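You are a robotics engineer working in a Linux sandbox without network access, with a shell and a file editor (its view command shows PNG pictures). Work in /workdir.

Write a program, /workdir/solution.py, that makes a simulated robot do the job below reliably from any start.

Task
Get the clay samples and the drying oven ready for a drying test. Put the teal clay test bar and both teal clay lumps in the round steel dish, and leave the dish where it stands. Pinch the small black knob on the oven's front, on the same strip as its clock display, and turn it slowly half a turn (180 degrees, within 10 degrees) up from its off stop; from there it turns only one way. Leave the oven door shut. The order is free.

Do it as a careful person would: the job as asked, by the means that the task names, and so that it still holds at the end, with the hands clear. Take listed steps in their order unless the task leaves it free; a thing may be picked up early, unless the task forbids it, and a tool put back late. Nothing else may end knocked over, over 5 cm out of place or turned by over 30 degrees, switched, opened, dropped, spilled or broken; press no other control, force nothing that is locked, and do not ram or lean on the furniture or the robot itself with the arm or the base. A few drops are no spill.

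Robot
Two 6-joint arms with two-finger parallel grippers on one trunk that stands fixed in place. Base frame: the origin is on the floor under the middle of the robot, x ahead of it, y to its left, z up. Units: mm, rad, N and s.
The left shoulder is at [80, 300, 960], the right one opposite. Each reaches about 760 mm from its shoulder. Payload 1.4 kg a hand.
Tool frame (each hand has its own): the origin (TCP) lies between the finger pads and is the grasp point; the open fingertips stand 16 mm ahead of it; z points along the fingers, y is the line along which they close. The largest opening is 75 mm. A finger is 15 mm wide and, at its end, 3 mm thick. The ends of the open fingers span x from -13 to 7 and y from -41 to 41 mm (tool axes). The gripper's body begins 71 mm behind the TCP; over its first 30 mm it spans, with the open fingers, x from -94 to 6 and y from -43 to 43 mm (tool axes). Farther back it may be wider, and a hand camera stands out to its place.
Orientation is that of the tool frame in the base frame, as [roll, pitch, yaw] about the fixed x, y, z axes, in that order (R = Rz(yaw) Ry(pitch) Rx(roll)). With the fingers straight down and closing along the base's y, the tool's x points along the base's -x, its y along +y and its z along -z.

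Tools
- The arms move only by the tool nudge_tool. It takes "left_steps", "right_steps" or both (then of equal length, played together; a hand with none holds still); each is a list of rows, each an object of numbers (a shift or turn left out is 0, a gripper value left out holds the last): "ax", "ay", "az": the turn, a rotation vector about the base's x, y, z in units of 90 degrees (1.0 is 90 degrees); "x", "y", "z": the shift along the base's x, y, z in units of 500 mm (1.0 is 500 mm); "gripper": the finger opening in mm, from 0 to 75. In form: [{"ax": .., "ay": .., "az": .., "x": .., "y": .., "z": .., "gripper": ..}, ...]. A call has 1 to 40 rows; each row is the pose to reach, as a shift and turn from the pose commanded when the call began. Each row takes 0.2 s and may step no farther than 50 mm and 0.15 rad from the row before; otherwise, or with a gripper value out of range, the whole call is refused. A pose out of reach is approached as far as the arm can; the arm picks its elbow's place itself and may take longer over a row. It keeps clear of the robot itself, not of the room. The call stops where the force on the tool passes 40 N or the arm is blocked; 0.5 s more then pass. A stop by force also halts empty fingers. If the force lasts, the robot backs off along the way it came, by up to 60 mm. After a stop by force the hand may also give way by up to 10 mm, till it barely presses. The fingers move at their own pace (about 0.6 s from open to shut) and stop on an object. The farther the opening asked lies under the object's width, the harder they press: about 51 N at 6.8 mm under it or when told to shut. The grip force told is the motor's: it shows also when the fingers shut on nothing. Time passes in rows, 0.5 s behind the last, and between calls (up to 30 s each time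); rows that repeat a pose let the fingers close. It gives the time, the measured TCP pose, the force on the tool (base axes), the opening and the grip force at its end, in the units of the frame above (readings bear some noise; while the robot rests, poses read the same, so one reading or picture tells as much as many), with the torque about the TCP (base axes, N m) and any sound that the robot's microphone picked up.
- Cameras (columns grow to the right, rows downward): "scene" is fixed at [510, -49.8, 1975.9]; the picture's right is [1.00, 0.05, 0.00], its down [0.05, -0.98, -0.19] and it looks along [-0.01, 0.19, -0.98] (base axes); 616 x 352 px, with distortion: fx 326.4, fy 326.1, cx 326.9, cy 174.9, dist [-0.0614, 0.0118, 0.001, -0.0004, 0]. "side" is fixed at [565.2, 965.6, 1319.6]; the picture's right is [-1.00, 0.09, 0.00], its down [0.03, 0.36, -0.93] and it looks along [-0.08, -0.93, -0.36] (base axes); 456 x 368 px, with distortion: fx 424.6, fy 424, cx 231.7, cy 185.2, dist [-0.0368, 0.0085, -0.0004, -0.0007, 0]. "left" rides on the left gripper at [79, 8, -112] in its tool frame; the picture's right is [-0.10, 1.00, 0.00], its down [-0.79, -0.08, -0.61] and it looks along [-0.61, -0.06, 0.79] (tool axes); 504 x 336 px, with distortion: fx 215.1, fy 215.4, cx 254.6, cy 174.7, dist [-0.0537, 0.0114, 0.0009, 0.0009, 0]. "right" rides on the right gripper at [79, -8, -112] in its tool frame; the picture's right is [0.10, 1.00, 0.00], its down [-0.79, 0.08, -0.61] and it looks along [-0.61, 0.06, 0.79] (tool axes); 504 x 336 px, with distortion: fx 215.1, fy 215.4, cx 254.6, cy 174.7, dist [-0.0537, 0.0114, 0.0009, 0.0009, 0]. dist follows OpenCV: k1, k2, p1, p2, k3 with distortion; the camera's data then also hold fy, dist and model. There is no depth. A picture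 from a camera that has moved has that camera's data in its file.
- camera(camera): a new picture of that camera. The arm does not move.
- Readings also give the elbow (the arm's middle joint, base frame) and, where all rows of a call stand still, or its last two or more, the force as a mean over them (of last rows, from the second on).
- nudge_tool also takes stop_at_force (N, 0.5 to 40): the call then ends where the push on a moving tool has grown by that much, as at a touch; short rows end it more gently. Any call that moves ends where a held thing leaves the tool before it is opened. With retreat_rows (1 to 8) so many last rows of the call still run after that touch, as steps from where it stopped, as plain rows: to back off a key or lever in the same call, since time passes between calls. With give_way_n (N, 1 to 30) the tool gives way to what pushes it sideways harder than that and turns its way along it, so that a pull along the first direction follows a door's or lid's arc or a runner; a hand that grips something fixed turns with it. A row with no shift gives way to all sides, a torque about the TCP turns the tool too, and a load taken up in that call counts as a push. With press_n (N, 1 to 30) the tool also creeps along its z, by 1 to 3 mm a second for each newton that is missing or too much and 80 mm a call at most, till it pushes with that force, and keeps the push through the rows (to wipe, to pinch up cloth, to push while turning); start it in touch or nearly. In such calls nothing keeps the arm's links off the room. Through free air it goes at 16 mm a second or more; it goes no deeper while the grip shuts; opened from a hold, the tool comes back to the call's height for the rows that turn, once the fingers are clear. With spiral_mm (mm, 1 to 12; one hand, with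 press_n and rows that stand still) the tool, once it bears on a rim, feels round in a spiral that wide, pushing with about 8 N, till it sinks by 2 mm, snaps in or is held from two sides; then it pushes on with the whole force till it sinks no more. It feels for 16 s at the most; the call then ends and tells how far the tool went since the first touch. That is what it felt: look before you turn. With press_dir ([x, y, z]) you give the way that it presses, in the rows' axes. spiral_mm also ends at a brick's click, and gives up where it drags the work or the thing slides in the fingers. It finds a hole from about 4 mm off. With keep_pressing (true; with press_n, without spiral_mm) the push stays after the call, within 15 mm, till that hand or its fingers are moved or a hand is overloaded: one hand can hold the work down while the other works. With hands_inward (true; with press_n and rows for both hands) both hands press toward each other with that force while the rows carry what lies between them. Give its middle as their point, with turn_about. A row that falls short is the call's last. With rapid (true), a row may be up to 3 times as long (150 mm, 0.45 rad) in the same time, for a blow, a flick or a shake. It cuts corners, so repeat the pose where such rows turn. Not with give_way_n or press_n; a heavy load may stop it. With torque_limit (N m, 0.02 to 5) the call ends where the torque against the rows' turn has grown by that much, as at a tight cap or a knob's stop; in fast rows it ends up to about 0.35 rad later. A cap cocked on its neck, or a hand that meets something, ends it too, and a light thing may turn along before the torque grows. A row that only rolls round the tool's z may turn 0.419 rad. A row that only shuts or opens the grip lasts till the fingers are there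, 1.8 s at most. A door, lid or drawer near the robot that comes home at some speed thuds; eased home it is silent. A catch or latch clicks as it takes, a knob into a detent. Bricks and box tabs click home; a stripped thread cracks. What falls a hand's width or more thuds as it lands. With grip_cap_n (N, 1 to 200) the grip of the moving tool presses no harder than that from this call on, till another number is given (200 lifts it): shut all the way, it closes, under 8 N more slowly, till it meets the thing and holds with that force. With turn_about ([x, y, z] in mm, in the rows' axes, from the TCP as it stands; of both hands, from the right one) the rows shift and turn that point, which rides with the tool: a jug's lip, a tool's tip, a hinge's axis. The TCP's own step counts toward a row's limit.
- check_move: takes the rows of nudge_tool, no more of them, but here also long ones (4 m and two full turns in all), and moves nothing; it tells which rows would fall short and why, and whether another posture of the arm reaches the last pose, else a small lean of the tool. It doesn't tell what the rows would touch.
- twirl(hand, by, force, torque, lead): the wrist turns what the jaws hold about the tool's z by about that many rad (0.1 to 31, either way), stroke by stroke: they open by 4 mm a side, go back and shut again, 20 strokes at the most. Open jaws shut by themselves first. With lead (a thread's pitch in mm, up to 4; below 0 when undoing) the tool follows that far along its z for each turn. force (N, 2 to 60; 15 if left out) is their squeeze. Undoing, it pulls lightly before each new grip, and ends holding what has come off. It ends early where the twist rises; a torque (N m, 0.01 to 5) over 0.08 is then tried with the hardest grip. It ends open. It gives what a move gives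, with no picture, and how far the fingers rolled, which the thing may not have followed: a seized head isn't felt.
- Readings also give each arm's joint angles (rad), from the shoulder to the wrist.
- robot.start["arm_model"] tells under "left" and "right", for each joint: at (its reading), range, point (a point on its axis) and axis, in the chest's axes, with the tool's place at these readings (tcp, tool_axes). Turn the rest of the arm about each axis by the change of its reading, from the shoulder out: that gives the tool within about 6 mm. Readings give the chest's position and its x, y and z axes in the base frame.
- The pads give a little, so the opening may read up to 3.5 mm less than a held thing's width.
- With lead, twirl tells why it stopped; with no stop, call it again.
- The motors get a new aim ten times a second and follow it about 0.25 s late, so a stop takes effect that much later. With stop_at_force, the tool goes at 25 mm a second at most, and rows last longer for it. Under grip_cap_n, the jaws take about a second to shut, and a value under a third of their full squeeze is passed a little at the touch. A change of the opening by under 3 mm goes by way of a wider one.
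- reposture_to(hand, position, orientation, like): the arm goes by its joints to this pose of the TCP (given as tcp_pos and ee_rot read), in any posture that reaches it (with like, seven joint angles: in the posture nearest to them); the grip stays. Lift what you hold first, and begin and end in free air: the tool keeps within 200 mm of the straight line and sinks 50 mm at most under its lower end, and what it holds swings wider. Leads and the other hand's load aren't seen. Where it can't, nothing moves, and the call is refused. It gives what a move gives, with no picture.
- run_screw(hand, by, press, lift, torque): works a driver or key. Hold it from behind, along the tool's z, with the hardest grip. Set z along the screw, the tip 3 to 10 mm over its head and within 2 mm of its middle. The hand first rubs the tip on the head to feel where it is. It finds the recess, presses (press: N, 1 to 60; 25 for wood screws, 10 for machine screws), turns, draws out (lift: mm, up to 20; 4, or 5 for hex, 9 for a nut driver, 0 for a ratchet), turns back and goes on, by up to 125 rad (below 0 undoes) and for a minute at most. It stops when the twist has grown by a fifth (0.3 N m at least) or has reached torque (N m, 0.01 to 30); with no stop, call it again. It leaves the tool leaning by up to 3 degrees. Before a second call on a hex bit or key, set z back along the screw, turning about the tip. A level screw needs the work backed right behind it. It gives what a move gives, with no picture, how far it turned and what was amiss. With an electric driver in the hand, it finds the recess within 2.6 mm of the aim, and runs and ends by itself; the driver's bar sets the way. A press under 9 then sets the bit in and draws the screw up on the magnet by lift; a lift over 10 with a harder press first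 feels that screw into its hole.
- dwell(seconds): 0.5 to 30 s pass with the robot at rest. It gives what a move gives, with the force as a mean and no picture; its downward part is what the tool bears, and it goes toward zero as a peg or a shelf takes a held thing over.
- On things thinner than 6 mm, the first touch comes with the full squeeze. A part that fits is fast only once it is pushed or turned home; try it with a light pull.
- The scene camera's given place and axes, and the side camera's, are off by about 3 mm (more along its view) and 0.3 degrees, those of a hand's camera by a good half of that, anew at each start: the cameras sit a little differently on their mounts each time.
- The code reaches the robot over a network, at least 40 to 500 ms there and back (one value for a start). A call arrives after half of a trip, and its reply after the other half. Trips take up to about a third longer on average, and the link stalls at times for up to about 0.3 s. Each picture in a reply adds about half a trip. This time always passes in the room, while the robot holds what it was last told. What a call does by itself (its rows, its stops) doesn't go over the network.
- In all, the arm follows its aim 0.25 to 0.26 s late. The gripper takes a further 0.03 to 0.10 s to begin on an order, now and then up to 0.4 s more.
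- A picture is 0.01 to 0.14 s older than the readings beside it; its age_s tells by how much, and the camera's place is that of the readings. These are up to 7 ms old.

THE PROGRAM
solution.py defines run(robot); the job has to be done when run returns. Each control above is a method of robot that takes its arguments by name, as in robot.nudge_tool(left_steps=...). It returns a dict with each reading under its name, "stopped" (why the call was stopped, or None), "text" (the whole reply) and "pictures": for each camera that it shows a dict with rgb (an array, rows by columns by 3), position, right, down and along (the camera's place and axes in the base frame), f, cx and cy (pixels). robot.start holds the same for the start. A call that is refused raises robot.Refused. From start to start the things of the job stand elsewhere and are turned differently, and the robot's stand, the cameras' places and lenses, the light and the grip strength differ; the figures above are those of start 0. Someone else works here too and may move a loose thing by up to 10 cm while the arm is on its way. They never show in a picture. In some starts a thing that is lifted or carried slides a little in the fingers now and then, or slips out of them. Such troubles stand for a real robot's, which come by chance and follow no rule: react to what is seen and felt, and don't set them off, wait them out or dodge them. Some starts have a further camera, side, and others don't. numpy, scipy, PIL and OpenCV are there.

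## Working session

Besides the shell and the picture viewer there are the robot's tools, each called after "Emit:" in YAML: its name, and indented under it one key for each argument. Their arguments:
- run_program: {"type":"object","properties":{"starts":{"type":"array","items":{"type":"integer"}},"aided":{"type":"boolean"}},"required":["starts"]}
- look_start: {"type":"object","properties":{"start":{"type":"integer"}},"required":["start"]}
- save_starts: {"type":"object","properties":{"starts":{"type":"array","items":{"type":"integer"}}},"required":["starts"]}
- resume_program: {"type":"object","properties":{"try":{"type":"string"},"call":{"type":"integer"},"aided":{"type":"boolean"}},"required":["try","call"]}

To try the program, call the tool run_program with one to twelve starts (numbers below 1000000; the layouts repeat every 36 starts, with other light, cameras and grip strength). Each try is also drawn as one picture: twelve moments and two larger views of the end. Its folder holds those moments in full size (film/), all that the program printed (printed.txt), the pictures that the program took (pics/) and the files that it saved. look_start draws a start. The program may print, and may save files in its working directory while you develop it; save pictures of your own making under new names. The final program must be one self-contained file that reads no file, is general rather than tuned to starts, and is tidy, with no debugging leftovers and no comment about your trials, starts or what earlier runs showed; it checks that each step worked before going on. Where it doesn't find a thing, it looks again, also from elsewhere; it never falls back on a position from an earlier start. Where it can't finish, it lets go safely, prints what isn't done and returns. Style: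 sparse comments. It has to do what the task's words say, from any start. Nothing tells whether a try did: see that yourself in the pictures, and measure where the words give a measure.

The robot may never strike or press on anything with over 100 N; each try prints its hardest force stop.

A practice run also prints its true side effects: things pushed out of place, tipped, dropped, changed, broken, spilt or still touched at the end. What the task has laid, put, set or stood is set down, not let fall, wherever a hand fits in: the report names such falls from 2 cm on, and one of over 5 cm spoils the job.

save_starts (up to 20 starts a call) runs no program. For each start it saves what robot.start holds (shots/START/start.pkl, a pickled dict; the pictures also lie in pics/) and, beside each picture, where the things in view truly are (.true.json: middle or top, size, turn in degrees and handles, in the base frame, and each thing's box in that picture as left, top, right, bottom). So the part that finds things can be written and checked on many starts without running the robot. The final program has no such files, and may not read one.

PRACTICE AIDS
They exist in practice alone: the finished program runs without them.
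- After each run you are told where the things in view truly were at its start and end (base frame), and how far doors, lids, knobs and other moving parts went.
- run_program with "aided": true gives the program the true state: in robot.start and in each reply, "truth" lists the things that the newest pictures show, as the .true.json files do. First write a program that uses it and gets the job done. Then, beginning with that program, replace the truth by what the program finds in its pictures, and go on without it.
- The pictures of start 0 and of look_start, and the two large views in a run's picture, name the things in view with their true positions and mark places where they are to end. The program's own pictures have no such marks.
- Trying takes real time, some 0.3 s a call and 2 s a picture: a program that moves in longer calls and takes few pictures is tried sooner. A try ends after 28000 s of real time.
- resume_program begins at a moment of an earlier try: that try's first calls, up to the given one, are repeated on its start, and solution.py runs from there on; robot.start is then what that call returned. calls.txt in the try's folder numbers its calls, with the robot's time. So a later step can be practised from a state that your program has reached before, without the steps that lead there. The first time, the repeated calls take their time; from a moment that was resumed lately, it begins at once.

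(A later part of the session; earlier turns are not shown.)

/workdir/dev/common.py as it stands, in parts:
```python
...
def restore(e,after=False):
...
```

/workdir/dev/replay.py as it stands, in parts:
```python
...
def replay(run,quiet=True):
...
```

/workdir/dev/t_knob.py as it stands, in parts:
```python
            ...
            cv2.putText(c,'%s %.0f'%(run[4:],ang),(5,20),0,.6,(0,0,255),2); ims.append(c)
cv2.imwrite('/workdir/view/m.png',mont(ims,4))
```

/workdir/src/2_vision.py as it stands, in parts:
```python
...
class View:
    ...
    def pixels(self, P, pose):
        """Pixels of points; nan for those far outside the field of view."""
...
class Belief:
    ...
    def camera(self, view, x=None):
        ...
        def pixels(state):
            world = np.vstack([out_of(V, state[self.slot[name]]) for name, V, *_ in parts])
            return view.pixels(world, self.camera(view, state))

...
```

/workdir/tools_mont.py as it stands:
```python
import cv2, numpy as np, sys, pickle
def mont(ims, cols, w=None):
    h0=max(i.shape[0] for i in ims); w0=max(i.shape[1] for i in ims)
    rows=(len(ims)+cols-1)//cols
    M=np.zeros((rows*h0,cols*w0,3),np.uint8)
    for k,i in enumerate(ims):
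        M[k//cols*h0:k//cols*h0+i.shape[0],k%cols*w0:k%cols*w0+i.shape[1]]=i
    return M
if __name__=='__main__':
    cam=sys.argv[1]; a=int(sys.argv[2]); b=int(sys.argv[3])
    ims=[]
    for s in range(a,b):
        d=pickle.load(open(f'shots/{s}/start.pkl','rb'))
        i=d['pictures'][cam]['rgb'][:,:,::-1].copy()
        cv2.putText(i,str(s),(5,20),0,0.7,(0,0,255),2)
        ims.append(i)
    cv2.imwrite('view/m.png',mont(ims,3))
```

```bash
cd /workdir && grep -v "^      #\|held \|find_dish\|approach" runs/014_start30/trace.txt | cut -c1-250 | head -150
```

```text
   #1 observe(view:scene) -> {oven:1.00} 
#1 t0 survey()
   #4 find_clay( view:scene) -> [[True [734.9  85.9   1.6   0.    0. ]] [False [660.9  88.1   0.    0.    0. ]] [False [677.4 244.1   0.    0.    0. ]]] 
   #4 observe(view:scene) -> {bar:1.00 dish:0.82 firs:1.00 oven:1.00 seco:1.00} 
   #4 survey() -> None {bar:[736.1  87.8  87.5   0.    0. ] dish:[ 689.7 -223.7    0.     0.     0. ] firs:[660.7  88.6   0.    0.    0. ] oven:[ 764.5 -239.8   -0.2    0.     0. ] seco:[677.8 244.6   0.    0.    0. ]} in []
      TRUE bar[735.0, 87.0, 912.0, 87.0, 0] dish[689.0, -224.0, 921.0, -168.0, 0] lump0[661.0, 87.0, 909.0, -123.0, 22] lump1[675.0, 246.0, 910.0, 148.0, 26]
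#4 t9 calibrate(left)
#4 t9 look_out(left [696.1 180.5   0. ])
   #6 observe(view:left) -> {bar:0.92 dish:0.91 firs:1.00 oven:0.88 seco:1.00} off [ 0.7  1.7 -2.9  2.8 -0.4 -2.9] tcp [ 1.1  2.5 -0.9]
   #6 look_out(left [696.1 180.5   0. ]) -> view:left 
#6 t16 look_out(left [695.7  60.5   0. ])
   #8 observe(view:left) -> {bar:0.93 dish:0.74 firs:1.00 oven:0.83 seco:1.00} off [ 0.7  1.8 -3.2  3.1 -0.5 -2.8] tcp [ 0.5  3.2 -1.7]
   #8 look_out(left [695.7  60.5   0. ]) -> view:left 
#8 t18 rake(left Rake(10.6 bar left [738.   62.3 931.2] z[ 6.3 -5.3 -5.7] pull[-32.5  56.3   0. ]))
   #10 observe(view:left) -> {bar:1.00 dish:0.84 firs:0.97 oven:0.76} off [ 0.3  1.7 -3.   3.7 -0.4 -3.6] tcp [ -2.2   4.1 -11.8]
#18 t39 let_go(left)
#20 t42 survey()
   #22 find_clay( view:scene) -> [[True [731.4  93.4   1.6   0.    0. ]] [False [659.4  87.6   0.    0.    0. ]] [False [675.7 243.5   0.    0.    0. ]]] 
   #22 observe(view:scene) -> {bar:1.00 dish:0.85 firs:1.00 oven:1.00 seco:1.00} 
   #22 survey() -> None {bar:[731.   91.8  86.3   0.    0. ] dish:[ 689.1 -224.1    0.     0.     0. ] firs:[659.5  88.2   0.    0.    0. ] oven:[ 763.9 -240.    -0.1   -0.    -0. ] seco:[676.1 244.5   0.    0.    0. ]} in []
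      TRUE bar[731.0, 91.0, 912.0, 85.0, 0] dish[689.0, -224.0, 921.0, -168.0, 0] lump0[661.0, 87.0, 909.0, -123.0, 22] lump1[675.0, 246.0, 910.0, 148.0, 26]
#22 t48 rake(left Rake(10.9 bar left [741.1 133.7 932.3] z[ 7.7  0.  -6.4] pull[-65.  -0.   0.]))
   #24 observe(view:left) -> {bar:0.58 firs:1.00 oven:0.90} off [ 0.6  1.7 -3.   3.3 -0.2 -3.5] tcp [ 2.2  6.6 -5.2]
#33 t74 let_go(left)
#35 t78 survey()
   #37 find_clay( view:scene) -> [[True [727.4  93.3   1.6   0.    0. ]] [False [659.4  87.3   0.    0.    0. ]] [False [675.6 243.3   0.    0.    0. ]]] 
   #37 observe(view:scene) -> {bar:1.00 dish:0.82 firs:1.00 oven:1.00 seco:1.00} 
   #37 survey() -> None {bar:[728.3  92.5  88.8   0.    0. ] dish:[ 689.1 -224.4    0.     0.     0. ] firs:[659.5  88.2   0.    0.    0. ] oven:[ 764.1 -240.2   -0.1   -0.    -0. ] seco:[676.3 244.4   0.    0.    0. ]} in []
      TRUE bar[729.0, 92.0, 912.0, 89.0, 0] dish[689.0, -224.0, 921.0, -168.0, 0] lump0[661.0, 87.0, 909.0, -123.0, 22] lump1[675.0, 246.0, 910.0, 148.0, 26]
#37 t82 rake(left Rake(10.6 bar left [732.8 101.2 933. ] z[ 6.6 -5.6 -5. ] pull[-32.5  56.3   0. ]))
   #39 observe(view:left) -> {bar:0.79 firs:1.00 oven:0.74} off [ 0.4  1.6 -2.8  3.2 -0.2 -3.3] tcp [-0.7  4.4 -9.5]
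#48 t105 let_go(left)
#50 t108 survey()
   #52 find_clay( view:scene) -> [[True [721.5  99.1   1.7   0.    0. ]] [False [659.5  89.2   0.    0.    0. ]] [False [675.7 243.2   0.    0.    0. ]]] 
   #52 observe(view:scene) -> {bar:1.00 dish:0.80 firs:1.00 oven:1.00 seco:1.00} 
   #52 survey() -> None {bar:[721.5  99.3  93.7   0.    0. ] dish:[ 689.3 -224.7    0.     0.     0. ] firs:[659.5  88.5   0.    0.    0. ] oven:[ 764.  -240.3   -0.1   -0.     0. ] seco:[676.2 244.4   0.    0.    0. ]} in []
      TRUE bar[722.0, 99.0, 912.0, 93.0, 0] dish[689.0, -224.0, 921.0, -168.0, 0] lump0[661.0, 87.0, 909.0, -123.0, 22] lump1[675.0, 246.0, 910.0, 148.0, 26]
#52 t112 rake(left Rake(12.5 bar left [726.5 123.  934. ] z[ 7.1 -4.1 -5.7] pull[-56.3  32.5   0. ]))
   #54 observe(view:left) -> {bar:0.87 firs:1.00 oven:0.61} off [ 0.6  1.2 -2.4  3.2 -0.3 -3.5] tcp [-2.   5.5 -7. ]
#64 t138 let_go(left)
#66 t142 survey()
   #68 find_clay( view:scene) -> [[True [713.4  99.1   1.7   0.    0. ]] [False [659.4  89.2   0.    0.    0. ]] [False [675.6 243.2   0.    0.    0. ]]] 
   #68 observe(view:scene) -> {bar:1.00 dish:0.85 firs:1.00 oven:1.00 seco:1.00} 
   #68 survey() -> None {bar:[712.5 102.5  99.    0.    0. ] dish:[ 689.  -224.8    0.     0.     0. ] firs:[659.4  88.3   0.    0.    0. ] oven:[ 763.9 -240.4   -0.1    0.     0. ] seco:[676.3 244.3   0.    0.    0. ]} in []
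      TRUE bar[713.0, 102.0, 912.0, 99.0, 0] dish[689.0, -224.0, 921.0, -168.0, 0] lump0[661.0, 87.0, 909.0, -123.0, 22] lump1[675.0, 246.0, 910.0, 148.0, 26]
#68 t146 rake(left Rake(12.6 bar left [714.8 124.5 933.3] z[ 6.1 -3.5 -7.1] pull[-56.3  32.5   0. ]))
   #70 observe(view:left) -> {bar:1.00 dish:0.76 oven:0.93} off [ 0.5  1.5 -2.3  2.6 -0.3 -3.4] tcp [-1.7  6.1 -9.3]
#80 t173 let_go(left)
#82 t176 survey()
   #84 find_clay( view:scene) -> [[True [707.5 102.8   1.8   0.    0. ]] [False [659.5  88.9   0.    0.    0. ]] [False [675.7 244.8   0.    0.    0. ]]] 
   #84 observe(view:scene) -> {bar:1.00 dish:0.82 firs:1.00 oven:1.00 seco:1.00} 
   #84 survey() -> None {bar:[707.2 104.2 102.6   0.    0. ] dish:[ 688.9 -224.9    0.     0.     0. ] firs:[659.6  87.8   0.    0.    0. ] oven:[ 764.  -240.7   -0.1    0.     0. ] seco:[676.3 244.4   0.    0.    0. ]} in []
      TRUE bar[708.0, 104.0, 912.0, 102.0, 0] dish[689.0, -224.0, 921.0, -168.0, 0] lump0[661.0, 87.0, 909.0, -123.0, 22] lump1[675.0, 246.0, 910.0, 148.0, 26]
#84 t182 rake(left Rake(12.8 bar left [709.8 125.4 935. ] z[ 6.6 -3.8 -6.4] pull[-56.3  32.5   0. ]))
   #86 observe(view:left) -> {bar:1.00 firs:1.00 oven:0.71} off [ 0.5  1.4 -2.3  2.6 -0.2 -3.3] tcp [-1.6  4.8 -8.1]
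#93 t204 let_go(left)
#95 t207 survey()
   #97 find_clay( view:scene) -> [[True [703.5 104.7   1.8   0.    0. ]] [False [659.5  88.8   0.    0.    0. ]] [False [675.7 244.8   0.    0.    0. ]]] 
   #97 observe(view:scene) -> {bar:1.00 dish:0.82 firs:1.00 oven:1.00 seco:1.00} 
   #97 survey() -> None {bar:[700.7 106.  106.6   0.    0. ] dish:[ 689. -225.    0.    0.    0.] firs:[659.6  87.9   0.    0.    0. ] oven:[ 764.  -240.8   -0.1    0.     0. ] seco:[676.3 244.4   0.    0.    0. ]} in []
      TRUE bar[701.0, 106.0, 912.0, 107.0, 0] dish[689.0, -224.0, 921.0, -168.0, 0] lump0[661.0, 87.0, 909.0, -123.0, 22] lump1[675.0, 246.0, 910.0, 148.0, 26]
#97 t211 pick(left T(-14.9 bar left t55 l19 s-37 o44 h287 [649.3 -60.6  -0.3   0.    0. ]))
   #99 observe(view:left) -> {bar:0.67 dish:0.59 firs:0.96 oven:0.72} off [ 0.7  1.3 -2.4  2.6 -0.2 -3.3] tcp [-4.1  6.  -4.7]
   #111 pick(left T(-14.9 bar left t55 l19 s-37 o44 h287 [649.3 -60.6  -0.3   0.    0. ])) -> None {dish:[ 688.8 -226.4    0.     0.     0. ] firs:[657.5  89.7   0.    0.    0. ] oven:[ 764.  -240.8   -0.1    0.     0. ] seco:[676.3 244.4   0.    0. 
      TRUE bar[688.0, 132.0, 959.0, 108.0, 14] dish[689.0, -224.0, 921.0, -168.0, 0] lump0[661.0, 87.0, 909.0, -123.0, 22] lump1[675.0, 246.0, 910.0, 148.0, 26]
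#111 t236 set_down(left T(-14.9 bar left t55 l19 s-37 o44 h287 [649.3 -60.6  -0.3   0.    0. ]))
   #113 observe(view:left) -> {dish:0.71 firs:0.96 oven:0.89} off [ 0.4  1.5 -2.6  3.  -0.4 -3.2] tcp [ 0.1  2.1 -6.7]
   #126 set_down(left T(-14.9 bar left t55 l19 s-37 o44 h287 [649.3 -60.6  -0.3   0.    0. ])) -> None {bar:[649.3 -60.6 -15.    0.    0. ] dish:[ 690.3 -228.9    0.     0.     0. ] firs:[657.2  87.    0.    0.    0. ] oven:[ 763.7 -240.5   -0.2    0
      TRUE bar[651.0, -58.0, 916.0, 165.0, 14] dish[689.0, -224.0, 921.0, -168.0, 0] lump0[661.0, 87.0, 909.0, -123.0, 22] lump1[675.0, 246.0, 910.0, 148.0, 26]
#126 t257 let_go(left)
#128 t261 survey()
   #130 find_clay( view:scene) -> [[True [651.2 -62.8   2.9   0.    0. ]] [False [659.7  89.2   0.    0.    0. ]] [False [676.1 245.1   0.    0.    0. ]]] 
   #130 observe(view:scene) -> {bar:1.00 dish:0.86 firs:1.00 oven:1.00 seco:1.00} 
   #130 survey() -> None {bar:[650.1 -59.9 163.9   0.    0. ] dish:[ 688.7 -224.6    0.     0.     0. ] firs:[659.8  88.4   0.    0.    0. ] oven:[ 763.7 -240.5   -0.2    0.     0. ] seco:[676.7 244.7   0.    0.    0. ]} in []
      TRUE bar[650.0, -60.0, 912.0, 164.0, 0] dish[689.0, -224.0, 921.0, -168.0, 0] lump0[661.0, 87.0, 909.0, -123.0, 22] lump1[675.0, 246.0, 910.0, 148.0, 26]
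#130 t265 calibrate(right)
#130 t265 look_out(right [ 693.7 -240.3    0. ])
   #132 observe(view:right) -> {bar:0.85 dish:0.94 firs:1.00 oven:0.94} off [-0.5  0.7 -1.4  2.5  1.5  0.3] tcp [-5.3 -1.1 -1.9]
   #132 look_out(right [ 693.7 -240.3    0. ]) -> view:right 
#132 t272 look_out(right [694.1 -80.3   0. ])
   #134 observe(view:right) -> {bar:0.93 dish:0.78 firs:1.00 oven:0.82 seco:0.95} off [-0.8  1.  -1.8  2.8  1.9 -0.4] tcp [-3.7 -3.9 -3.8]
   #134 look_out(right [694.1 -80.3   0. ]) -> view:right 
#134 t275 pick(right T(14.8 bar right t55 l0 s0 o56 h344 None))
   #136 observe(view:right) -> {bar:1.00 dish:0.73 firs:1.00 oven:0.91} off [-0.9  1.1 -1.9  3.   2.  -0.5] tcp [-0.6 -5.7 -6.9]
   #147 pick(right T(14.8 bar right t55 l0 s0 o56 h344 None)) -> None {dish:[ 688.4 -224.3    0.    -0.     0. ] firs:[655.6  86.8   0.    0.    0. ] oven:[ 763.9 -240.5   -0.1   -0.     0. ] seco:[676.2 246.4   0.    0.    0. ]} in []
      TRUE bar[631.0, -54.0, 975.0, 164.0, 1] dish[689.0, -224.0, 921.0, -168.0, 0] lump0[661.0, 87.0, 909.0, -123.0, 22] lump1[675.0, 246.0, 910.0, 148.0, 26]
#147 t294 set_down(right T(14.8 bar right t55 l0 s0 o56 h344 None))
   #149 observe(view:right) -> {dish:0.88 oven:0.77} off [-0.3  0.4 -1.   2.7  2.3 -0.8] tcp [-4.7  1.2 -5.9]
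   #159 observe(view:right) -> {dish:0.81 oven:0.81} off [-0.2  0.5 -0.9  2.6  2.3 -0.8] tcp [-4.9  2.4 -6.6]
   #171 set_down(right T(14.8 bar right t55 l0 s0 o56 h344 None)) -> None {bar:[ 695.1 -224.5  -15.    13.     0. ] dish:[ 688.4 -222.6    0.     0.     0. ] firs:[655.4  86.6   0.   -0.   -0. ] oven:[ 764.1 -240.5   -0.1   -0.     0. ] seco:[676.2 2
      TRUE bar[697.0, -226.0, 927.0, 164.0, 1] dish[689.0, -224.0, 921.0, -168.0, 0] lump0[661.0, 87.0, 909.0, -123.0, 22] lump1[675.0, 246.0, 910.0, 148.0, 26]
#171 t326 let_go(right)
#173 t329 survey()
   #175 find_clay( view:scene) -> [[True [ 697.1 -227.     2.9    0.     0. ]] [False [659.6  89.    0.    0.    0. ]] [False [675.8 245.    0.    0.    0. ]]] 
   #175 observe(view:scene) -> {bar:0.90 dish:0.74 firs:1.00 oven:1.00 seco:1.00} 
   #175 survey() -> None {bar:[ 697.7 -226.9  165.2   13.     0. ] dish:[ 689.2 -225.2    0.     0.     0. ] firs:[659.8  88.3   0.    0.    0. ] oven:[ 764.1 -240.5   -0.1   -0.     0. ] seco:[676.5 244.7   0.    0.    0. ]} in [bar]
      TRUE bar[697.0, -226.0, 926.0, 165.0, 0] dish[689.0, -224.0, 921.0, -168.0, 0] lump0[661.0, 87.0, 909.0, -123.0, 22] lump1[675.0, 246.0, 910.0, 148.0, 26]
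#175 t333 pick(left T(-3.7 first lump left t45 l0 s-2 o70 h-15 [619.5 -20.3  -0.3   0.    0. ]))
   #177 observe(view:left) -> {bar:0.85 dish:0.89 firs:1.00 oven:0.95 seco:0.93} off [ 0.5  1.4 -2.5  3.  -0.3 -3.2] tcp [-1.6  2.6 -4.2]
   #192 pick(left T(-3.7 first lump left t45 l0 s-2 o70 h-15 [619.5 -20.3  -0.3   0.    0. ])) -> None {bar:[ 695.2 -227.6  165.2   13.     0. ] dish:[ 689.5 -227.1    0.     0.     0. ] oven:[ 764.3 -240.4   -0.1   -0.     0. ] seco:[675.5 244.2   0
      TRUE bar[697.0, -226.0, 926.0, 165.0, 0] dish[689.0, -224.0, 921.0, -168.0, 0] lump0[656.0, 88.0, 972.0, -122.0, 22] lump1[675.0, 246.0, 910.0, 148.0, 26]
#192 t361 set_down(left T(-3.7 first lump left t45 l0 s-2 o70 h-15 [619.5 -20.3  -0.3   0.    0. ]))
   #194 observe(view:left) -> {bar:0.94 dish:0.86 oven:0.89} off [ 0.5  1.5 -2.6  3.  -0.4 -3.2] tcp [-1.2  2.7 -4.8]
   #204 set_down(left T(-3.7 first lump left t45 l0 s-2 o70 h-15 [619.5 -20.3  -0.3   0.    0. ])) -> None {bar:[ 697.5 -231.7  165.1   13.     0. ] dish:[ 691.6 -232.3    0.     0.     0. ] firs:[619.5 -20.3 -15.    0.    0. ] oven:[ 764.1 -240.3   
      TRUE bar[697.0, -226.0, 926.0, 165.0, 0] dish[689.0, -224.0, 921.0, -168.0, 0] lump0[627.0, -23.0, 909.0, -122.0, 22] lump1[675.0, 246.0, 910.0, 148.0, 26]
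#204 t375 let_go(left)
#206 t379 survey()
   #208 find_clay( view:scene) -> [[True [ 697.2 -226.8    2.9    0.     0. ]] [False [625.5 -20.7   0.    0.    0. ]] [False [676.  245.2   0.    0.    0. ]]] 
   #208 observe(view:scene) -> {bar:0.90 dish:0.75 firs:1.00 oven:1.00 seco:1.00} 
   #208 survey() -> None {bar:[ 698.1 -226.7  165.2   13.     0. ] dish:[ 689.3 -224.9    0.     0.     0. ] firs:[625.3 -22.2   0.    0.    0. ] oven:[ 764.2 -240.3   -0.1   -0.     0. ] seco:[676.3 244.8   0.    0.    0. ]} in [bar]
      TRUE bar[697.0, -226.0, 926.0, 165.0, 0] dish[689.0, -224.0, 921.0, -168.0, 0] lump0[627.0, -23.0, 909.0, -122.0, 22] lump1[675.0, 246.0, 910.0, 148.0, 26]
#208 t383 pick(right T(7.1 first lump right t51 l0 s-2 o70 h30 None))
   #210 observe(view:right) -> {dish:0.90 firs:1.00 oven:0.86 seco:1.00} off [-0.9  0.5 -0.8  2.6  1.5 -0.1] tcp [-2.8 -6.6 -6.4]
   #222 pick(right T(7.1 first lump right t51 l0 s-2 o70 h30 None)) -> None {bar:[ 698.1 -226.7  165.2   13.     0. ] dish:[ 689.8 -224.3    0.     0.     0. ] oven:[ 764.3 -240.4   -0.1   -0.     0. ] seco:[676.3 246.5   0.    0.    0. ]} in [bar]
      TRUE bar[697.0, -226.0, 926.0, 165.0, 0] dish[689.0, -224.0, 921.0, -168.0, 0] lump0[624.0, -24.0, 960.0, -122.0, 23] lump1[675.0, 246.0, 910.0, 148.0, 26]
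#222 t406 set_down(right T(7.1 first lump right t51 l0 s-2 o70 h30 None))
   #224 observe(view:right) -> {bar:0.56 dish:0.91 oven:0.69 seco:1.00} off [-0.9  0.6 -1.   2.3  1.8 -0.3] tcp [-5.8 -4.6 -2.8]
   #236 set_down(right T(7.1 first lump right t51 l0 s-2 o70 h30 None)) -> None {bar:[ 695.3 -227.4  167.2   13.     0. ] dish:[ 687.9 -222.4    0.     0.     0. ] firs:[ 663.9 -258.4   45.    13.     0. ] oven:[ 764.7 -240.2   -0.    -0.     0. ] se
      TRUE bar[697.0, -226.0, 926.0, 165.0, 0] dish[689.0, -224.0, 921.0, -168.0, 0] lump0[669.0, -260.0, 933.0, -117.0, 21] lump1[675.0, 246.0, 910.0, 148.0, 26]
#236 t425 let_go(right)
#238 t429 survey()
   #240 find_clay( view:scene) -> [[True [ 669.7 -250.8    1.6    0.     0. ]] [False [675.8 245.2   0.    0.    0. ]]] 
   #240 observe(view:scene) -> {bar:0.55 dish:0.77 firs:1.00 oven:0.99} 
   RECALLED {'second lump'}
   #240 survey() -> None {bar:[ 664.3 -245.5   89.7   27.7   17.7] dish:[ 689.8 -225.6    0.     0.     0. ] firs:[676.6 244.9   0.    0.    0. ] oven:[ 764.8 -240.2   -0.    -0.     0. ] seco:[ 665.8 -261.6   45.    13.     0. ]} in [second lump]
      TRUE bar[695.0, -225.0, 926.0, 163.0, 0] dish[689.0, -224.0, 921.0, -167.0, 0] lump0[672.0, -259.0, 923.0, -118.0, 22] lump1[675.0, 246.0, 910.0, 148.0, 26]
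#240 t432 pick(left T(-4.5 first lump left t45 l0 s-2 o70 h0 [619.8  59.8   0.    0.    0. ]))
   #242 observe(view:left) -> {firs:1.00 oven:1.00} off [ 0.6  1.3 -2.5  3.1 -0.6 -3.4] tcp [-1.8  2.4 -3.5]
   #253 pick(left T(-4.5 first lump left t45 l0 s-2 o70 h0 [619.8  59.8   0.    0.    0. ])) -> None {bar:[ 664.3 -245.5   89.7   27.7   17.7] dish:[ 689.8 -225.6    0.     0.     0. ] oven:[ 764.8 -240.2   -0.    -0.     0. ] seco:[ 665.8 -261.6   4
      TRUE bar[695.0, -225.0, 926.0, 163.0, 0] dish[689.0, -224.0, 921.0, -167.0, 0] lump0[672.0, -259.0, 923.0, -118.0, 22] lump1[675.0, 242.0, 961.0, 147.0, 27]
#253 t456 set_down(left T(-4.5 first lump left t45 l0 s-2 o70 h0 [619.8  59.8   0.    0.    0. ]))
   #255 observe(view:left) -> {bar:0.42 dish:0.86 oven:0.92} off [ 0.6  1.3 -2.4  3.1 -0.5 -3.3] tcp [-0.6  2.7 -3.6]
   #262 set_down(left T(-4.5 first lump left t45 l0 s-2 o70 h0 [619.8  59.8   0.    0.    0. ])) -> None {bar:[ 663.8 -245.8   89.2   26.7   16.5] dish:[ 693.1 -232.6    0.     0.     0. ] firs:[619.8  59.8   0.    0.    0. ] oven:[ 764.8 -240.2   -0
      TRUE bar[695.0, -225.0, 926.0, 163.0, 0] dish[689.0, -224.0, 921.0, -167.0, 0] lump0[672.0, -259.0, 923.0, -118.0, 22] lump1[616.0, 60.0, 912.0, 148.0, 29]
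#262 t468 let_go(left)
#264 t472 survey()
   #266 find_clay( view:scene) -> [[True [ 669.8 -250.7    1.6    0.     0. ]] [False [615.9  59.3   0.    0.    0. ]]] 
   #266 observe(view:scene) -> {bar:0.50 dish:0.78 firs:1.00 oven:0.99} 
   RECALLED {'second lump'}
   #266 survey() -> None {bar:[ 664.7 -245.3   90.2   27.7   17.9] dish:[ 689.9 -225.7    0.     0.     0. ] firs:[618.1  58.5   0.    0.    0. ] oven:[ 764.9 -240.2   -0.    -0.    -0. ] seco:[ 665.4 -260.7   45.    13.     0. ]} in [second lump]
      TRUE bar[695.0, -225.0, 926.0, 163.0, 0] dish[689.0, -224.0, 921.0, -167.0, 0] lump0[672.0, -259.0, 923.0, -118.0, 22] lump1[617.0, 60.0, 910.0, 149.0, 26]
#266 t476 pick(right T(6.4 first lump right t51 l0 s-2 o70 h30 None))
   #268 observe(view:right) -> {firs:1.00 oven:0.90} off [-0.9  0.7 -1.   2.6  1.6 -0. ] tcp [-1.6 -6.9 -8. ]
   #280 pick(right T(6.4 first lump right t51 l0 s-2 o70 h30 None)) -> None {bar:[ 664.7 -245.3   90.2   27.7   17.9] dish:[ 689.9 -225.7    0.     0.     0. ] oven:[ 764.9 -240.2    0.    -0.    -0. ] seco:[ 665.4 -260.7   45.    13.     0. ]} in [s
      TRUE bar[695.0, -225.0, 926.0, 163.0, 0] dish[689.0, -224.0, 921.0, -167.0, 0] lump0[672.0, -259.0, 923.0, -118.0, 22] lump1[598.0, 49.0, 963.0, 150.0, 27]
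#280 t501 set_down(right T(6.4 first lump right t51 l0 s-2 o70 h30 None))
   #282 observe(view:right) -> {bar:0.17 dish:0.88 oven:0.70} off [-0.4  0.5 -1.1  2.7  2.  -0.4] tcp [-5.  -0.7 -6. ]
   #292 observe(view:right) -> {bar:0.25 dish:0.85 oven:0.61} off [-0.3  0.6 -1.1  2.7  2.  -0.4] tcp [-5.   0.6 -6. ]
   #301 observe(view:right) -> {bar:0.23 dish:0.84 oven:0.63} off [-0.3  0.6 -1.1  2.6  2.  -0.3] tcp [-5.   0.6 -5.9]
#308 t540 let_go(right)
```

View /workdir/runs/014_start30/film.png

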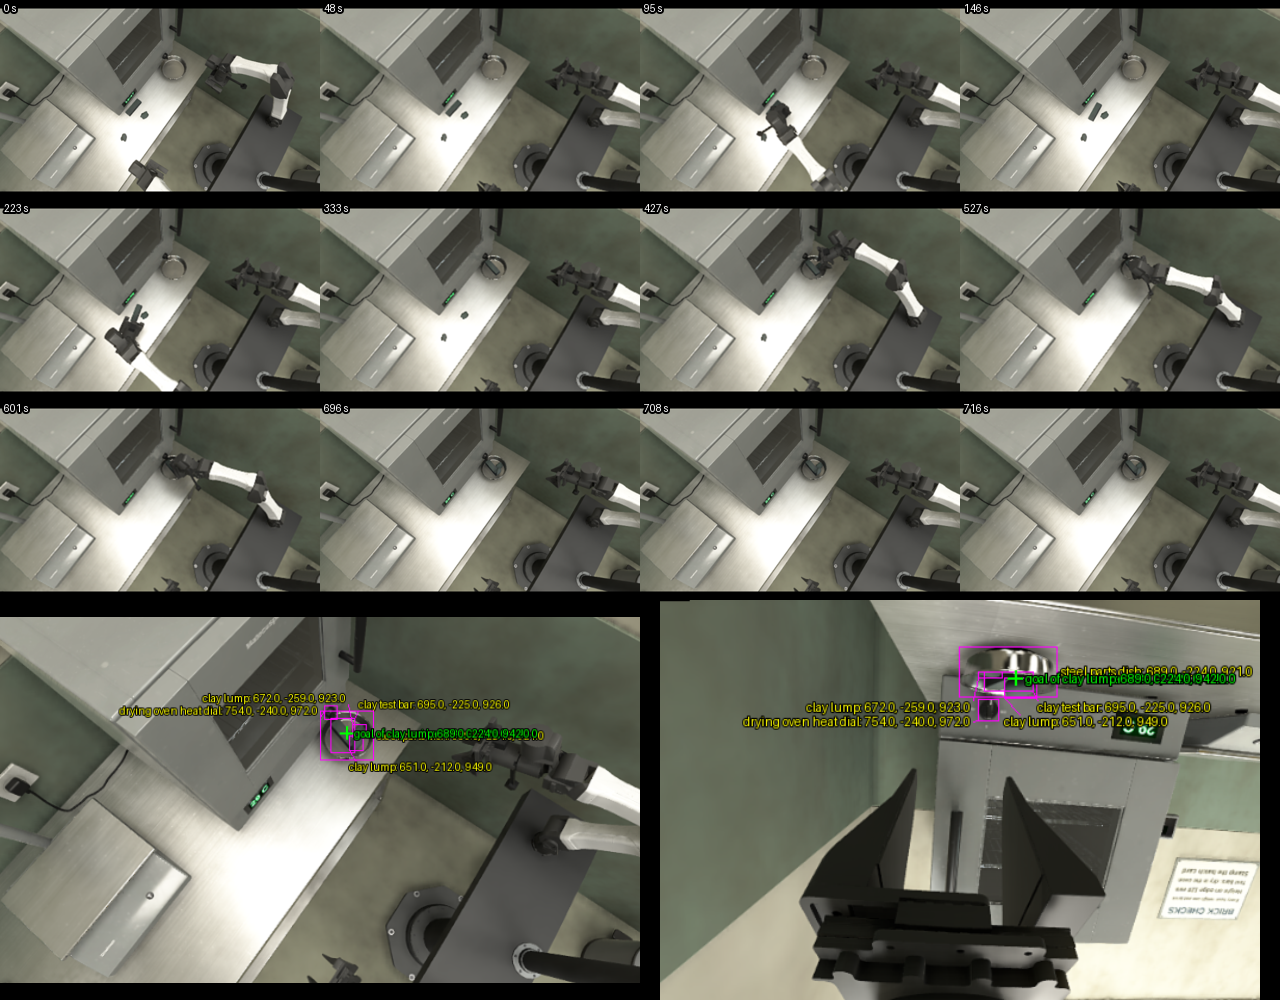

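```bash
cd /workdir && sed -n '/^#8 t18 rake/,/^#20 /p;/^#22 t48 rake/,/^#35 /p;/^#52 t112 rake/,/^#66 /p' runs/014_start30/trace.txt | cut -c1-170; cat > dev/t_in.py <<'E'
from common import *
ims=[]
for run in sorted(os.listdir('/workdir/runs')):
    if run<'012' or run[:3]=='013': continue
    O=[e for e in replay(run) if e['name']=='scene']
    last=None
    for e in O:
        T=e['truth']
        if not T: continue
        d=np.array(T['steel parts dish']['centre']); n=sum(np.linalg.norm(np.array(t['centre'])-d)<70 for k,t in T.items() if 'clay' in k)
        if n<2 or n==last: continue
        last=n; b,v=restore(e,True); u=v.pixels(d.astype(float),b.camera(v)).astype(int)
        im=cv2.resize(np.clip(v.rgb[u[1]-32:u[1]+32,u[0]-32:u[0]+32,::-1]*1.4,0,255).astype(np.uint8),None,fx=3,fy=3,interpolation=cv2.INTER_CUBIC)
        cv2.putText(im,run[4:]+' #%d'%e['n'],(2,12),0,.45,(0,0,255),1); ims.append(im)
cv2.imwrite('/workdir/view/m.png',mont(ims,6))
E
cd dev && python3 t_in.py
```

```text
#8 t18 rake(left Rake(10.6 bar left [738.   62.3 931.2] z[ 6.3 -5.3 -5.7] pull[-32.5  56.3   0. ]))
      #9 t24 l rows 22 tcp [726.4  71.3 967.3] F [-11.2   3.3  -2.4] w 0.0 46.5  
   #10 observe(view:left) -> {bar:1.00 dish:0.84 firs:0.97 oven:0.76} off [ 0.3  1.7 -3.   3.7 -0.4 -3.6] tcp [ -2.2   4.1 -11.8]
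      #11 t26 l rows 3 tcp [735.8  59.3 961.6] F [ 8.1 -3.   2.7] w 0.0 45.3  
      #12 t27 l rows 2 tcp [735.5  58.2 954.3] F [-0.5  0.2  0.2] w 0.0 46.3  
      #13 t28 l rows 3 tcp [736.3  57.5 945.8] F [2.6 0.3 2.3] w 0.0 46.7  
      #14 t29 l rows 2 tcp [736.3  57.  945.3] F [-8.2  3.2  0.8] w 0.0 45.9  
      #15 t30 l rows 2 tcp [736.9  57.9 945. ] F [-2.1  1.2  1.5] w 0.0 45.9  
   #15 approach([733.6  62.5 931.2] arr 2) -> 2.96 err [1.6 0.2 2.1] sag [-0.  -0.  -0.2  0.1 -0.  -0.1]
      #16 t32 l rows 2 tcp [738.5  56.8 945.2] F [1.1 0.4 2.3] w 0.0 45.7  
      #17 t32 l rows 2 tcp [738.9  57.1 945. ] F [ 5.7 -1.1  3.6] w 0.0 46.5  
      #18 t39 l rows 28 tcp [701.  114.  936.8] F [ 5.3 -2.2 -1. ] w 0.0 46.2  
#18 t39 let_go(left)
      #19 t40 l rows 4 tcp [700.1 114.7 935. ] F [ 5.6 -1.9 -0.6] w 10.0 0.1  
      #20 t42 l rows 7 tcp [684.4 125.4 981.4] F [ 6.9 -2.  -0.2] w 10.0 0.1  
#20 t42 survey()
#22 t48 rake(left Rake(10.9 bar left [741.1 133.7 932.3] z[ 7.7  0.  -6.4] pull[-65.  -0.   0.]))
      #23 t56 l rows 18 tcp [720.  131.8 965.7] F [-10.9   2.7  -1.7] w 0.0 46.0  
   #24 observe(view:left) -> {bar:0.58 firs:1.00 oven:0.90} off [ 0.6  1.7 -3.   3.3 -0.2 -3.5] tcp [ 2.2  6.6 -5.2]
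      #25 t58 l rows 3 tcp [736.7 125.6 955.7] F [-12.    3.   -1.4] w 0.0 46.6  
      #26 t59 l rows 2 tcp [739.3 126.9 955.5] F [-16.4   2.7  -2.3] w 0.0 46.1  
      #27 t60 l rows 2 tcp [739.5 124.9 955.4] F [-9.6  1.6 -1. ] w 0.0 45.9  
      #28 t61 l rows 2 tcp [740.7 126.8 955.9] F [-10.5   2.4  -1.3] w 0.0 45.6  
      #29 t62 l rows 3 tcp [739.  125.8 943.1] F [-4.4  1.6 -0.2] w 0.0 46.3  
      #30 t63 l rows 2 tcp [739.7 125.5 939.4] F [-5.6  1.9  0.7] w 0.0 46.1  
   #30 approach([740.9 133.1 932.3] arr 2) -> 1.23 err [-0.3 -0.5  0.8] sag [ 0.1  0.  -0.3  0.1 -0.1 -0. ]
      #31 t64 l rows 2 tcp [742.9 125.1 937.4] F [-11.2   3.3   0. ] w 0.0 46.0  
      #32 t66 l rows 3 tcp [743.2 125.7 938.2] F [ 8.2 -2.6  2. ] w 0.0 45.9  
      #33 t74 l rows 36 tcp [671.6 128.5 927.7] F [ 7.8 -2.1 -0.4] w 0.0 45.9  
#33 t74 let_go(left)
      #34 t76 l rows 4 tcp [671.6 128.7 927.8] F [ 6.  -1.  -1.2] w 10.0 0.1  
      #35 t78 l rows 6 tcp [672.1 129.  978. ] F [ 1.8  0.1 -1.2] w 10.0 0.1  
#35 t78 survey()
#52 t112 rake(left Rake(12.5 bar left [726.5 123.  934. ] z[ 7.1 -4.1 -5.7] pull[-56.3  32.5   0. ]))
      #53 t120 l rows 16 tcp [709.4 127.3 967.1] F [-9.9  3.4 -1.9] w 0.0 45.9  
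   #54 observe(view:left) -> {bar:0.87 firs:1.00 oven:0.61} off [ 0.6  1.2 -2.4  3.2 -0.3 -3.5] tcp [-2.   5.5 -7. ]
      #55 t122 l rows 3 tcp [725.6 115.5 961.8] F [-12.1   4.1  -1.8] w 0.0 45.7  
      #56 t123 l rows 2 tcp [726.9 115.3 955.2] F [-11.1   2.4  -0.9] w 0.0 45.8  
      #57 t124 l rows 2 tcp [728.8 114.2 959.6] F [-12.4   3.1  -1.2] w 0.0 46.0  
      #58 t125 l rows 2 tcp [728.5 114.5 952.4] F [-4.5  1.   0.4] w 0.0 46.0  
      #59 t127 l rows 3 tcp [730.3 114.  944.1] F [ 3.7 -0.6  2.7] w 0.0 46.3  
      #60 t128 l rows 3 tcp [730.7 114.2 944.2] F [-1.1  0.8  0.3] w 0.0 46.0  
      #61 t129 l rows 2 tcp [730.7 114.7 944.3] F [-1.  -0.2 -2.1] w 0.0 46.0  
   #61 approach([726.4 120.2 934. ] arr 2) -> 3.07 err [2.1 0.5 2. ] sag [ 0.   0.  -0.3  0.5 -0.  -0.1]
      #62 t130 l rows 3 tcp [733.  113.8 941.7] F [-8.4  2.3  0.5] w 0.0 45.8  
      #63 t132 l rows 3 tcp [731.7 113.5 943.4] F [12.2 -3.5  0.6] w 0.0 45.6  
      #64 t138 l rows 31 tcp [670.8 147.2 933.4] F [ 5.4 -1.9  0.6] w 0.0 45.5  
#64 t138 let_go(left)
      #65 t140 l rows 4 tcp [670.6 148.  933.6] F [ 3.7 -2.  -0.4] w 10.0 0.1  
      #66 t142 l rows 6 tcp [669.3 149.1 980.6] F [-5.4  1.  -2.9] w 10.0 0.0  
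#66 t142 survey()
```

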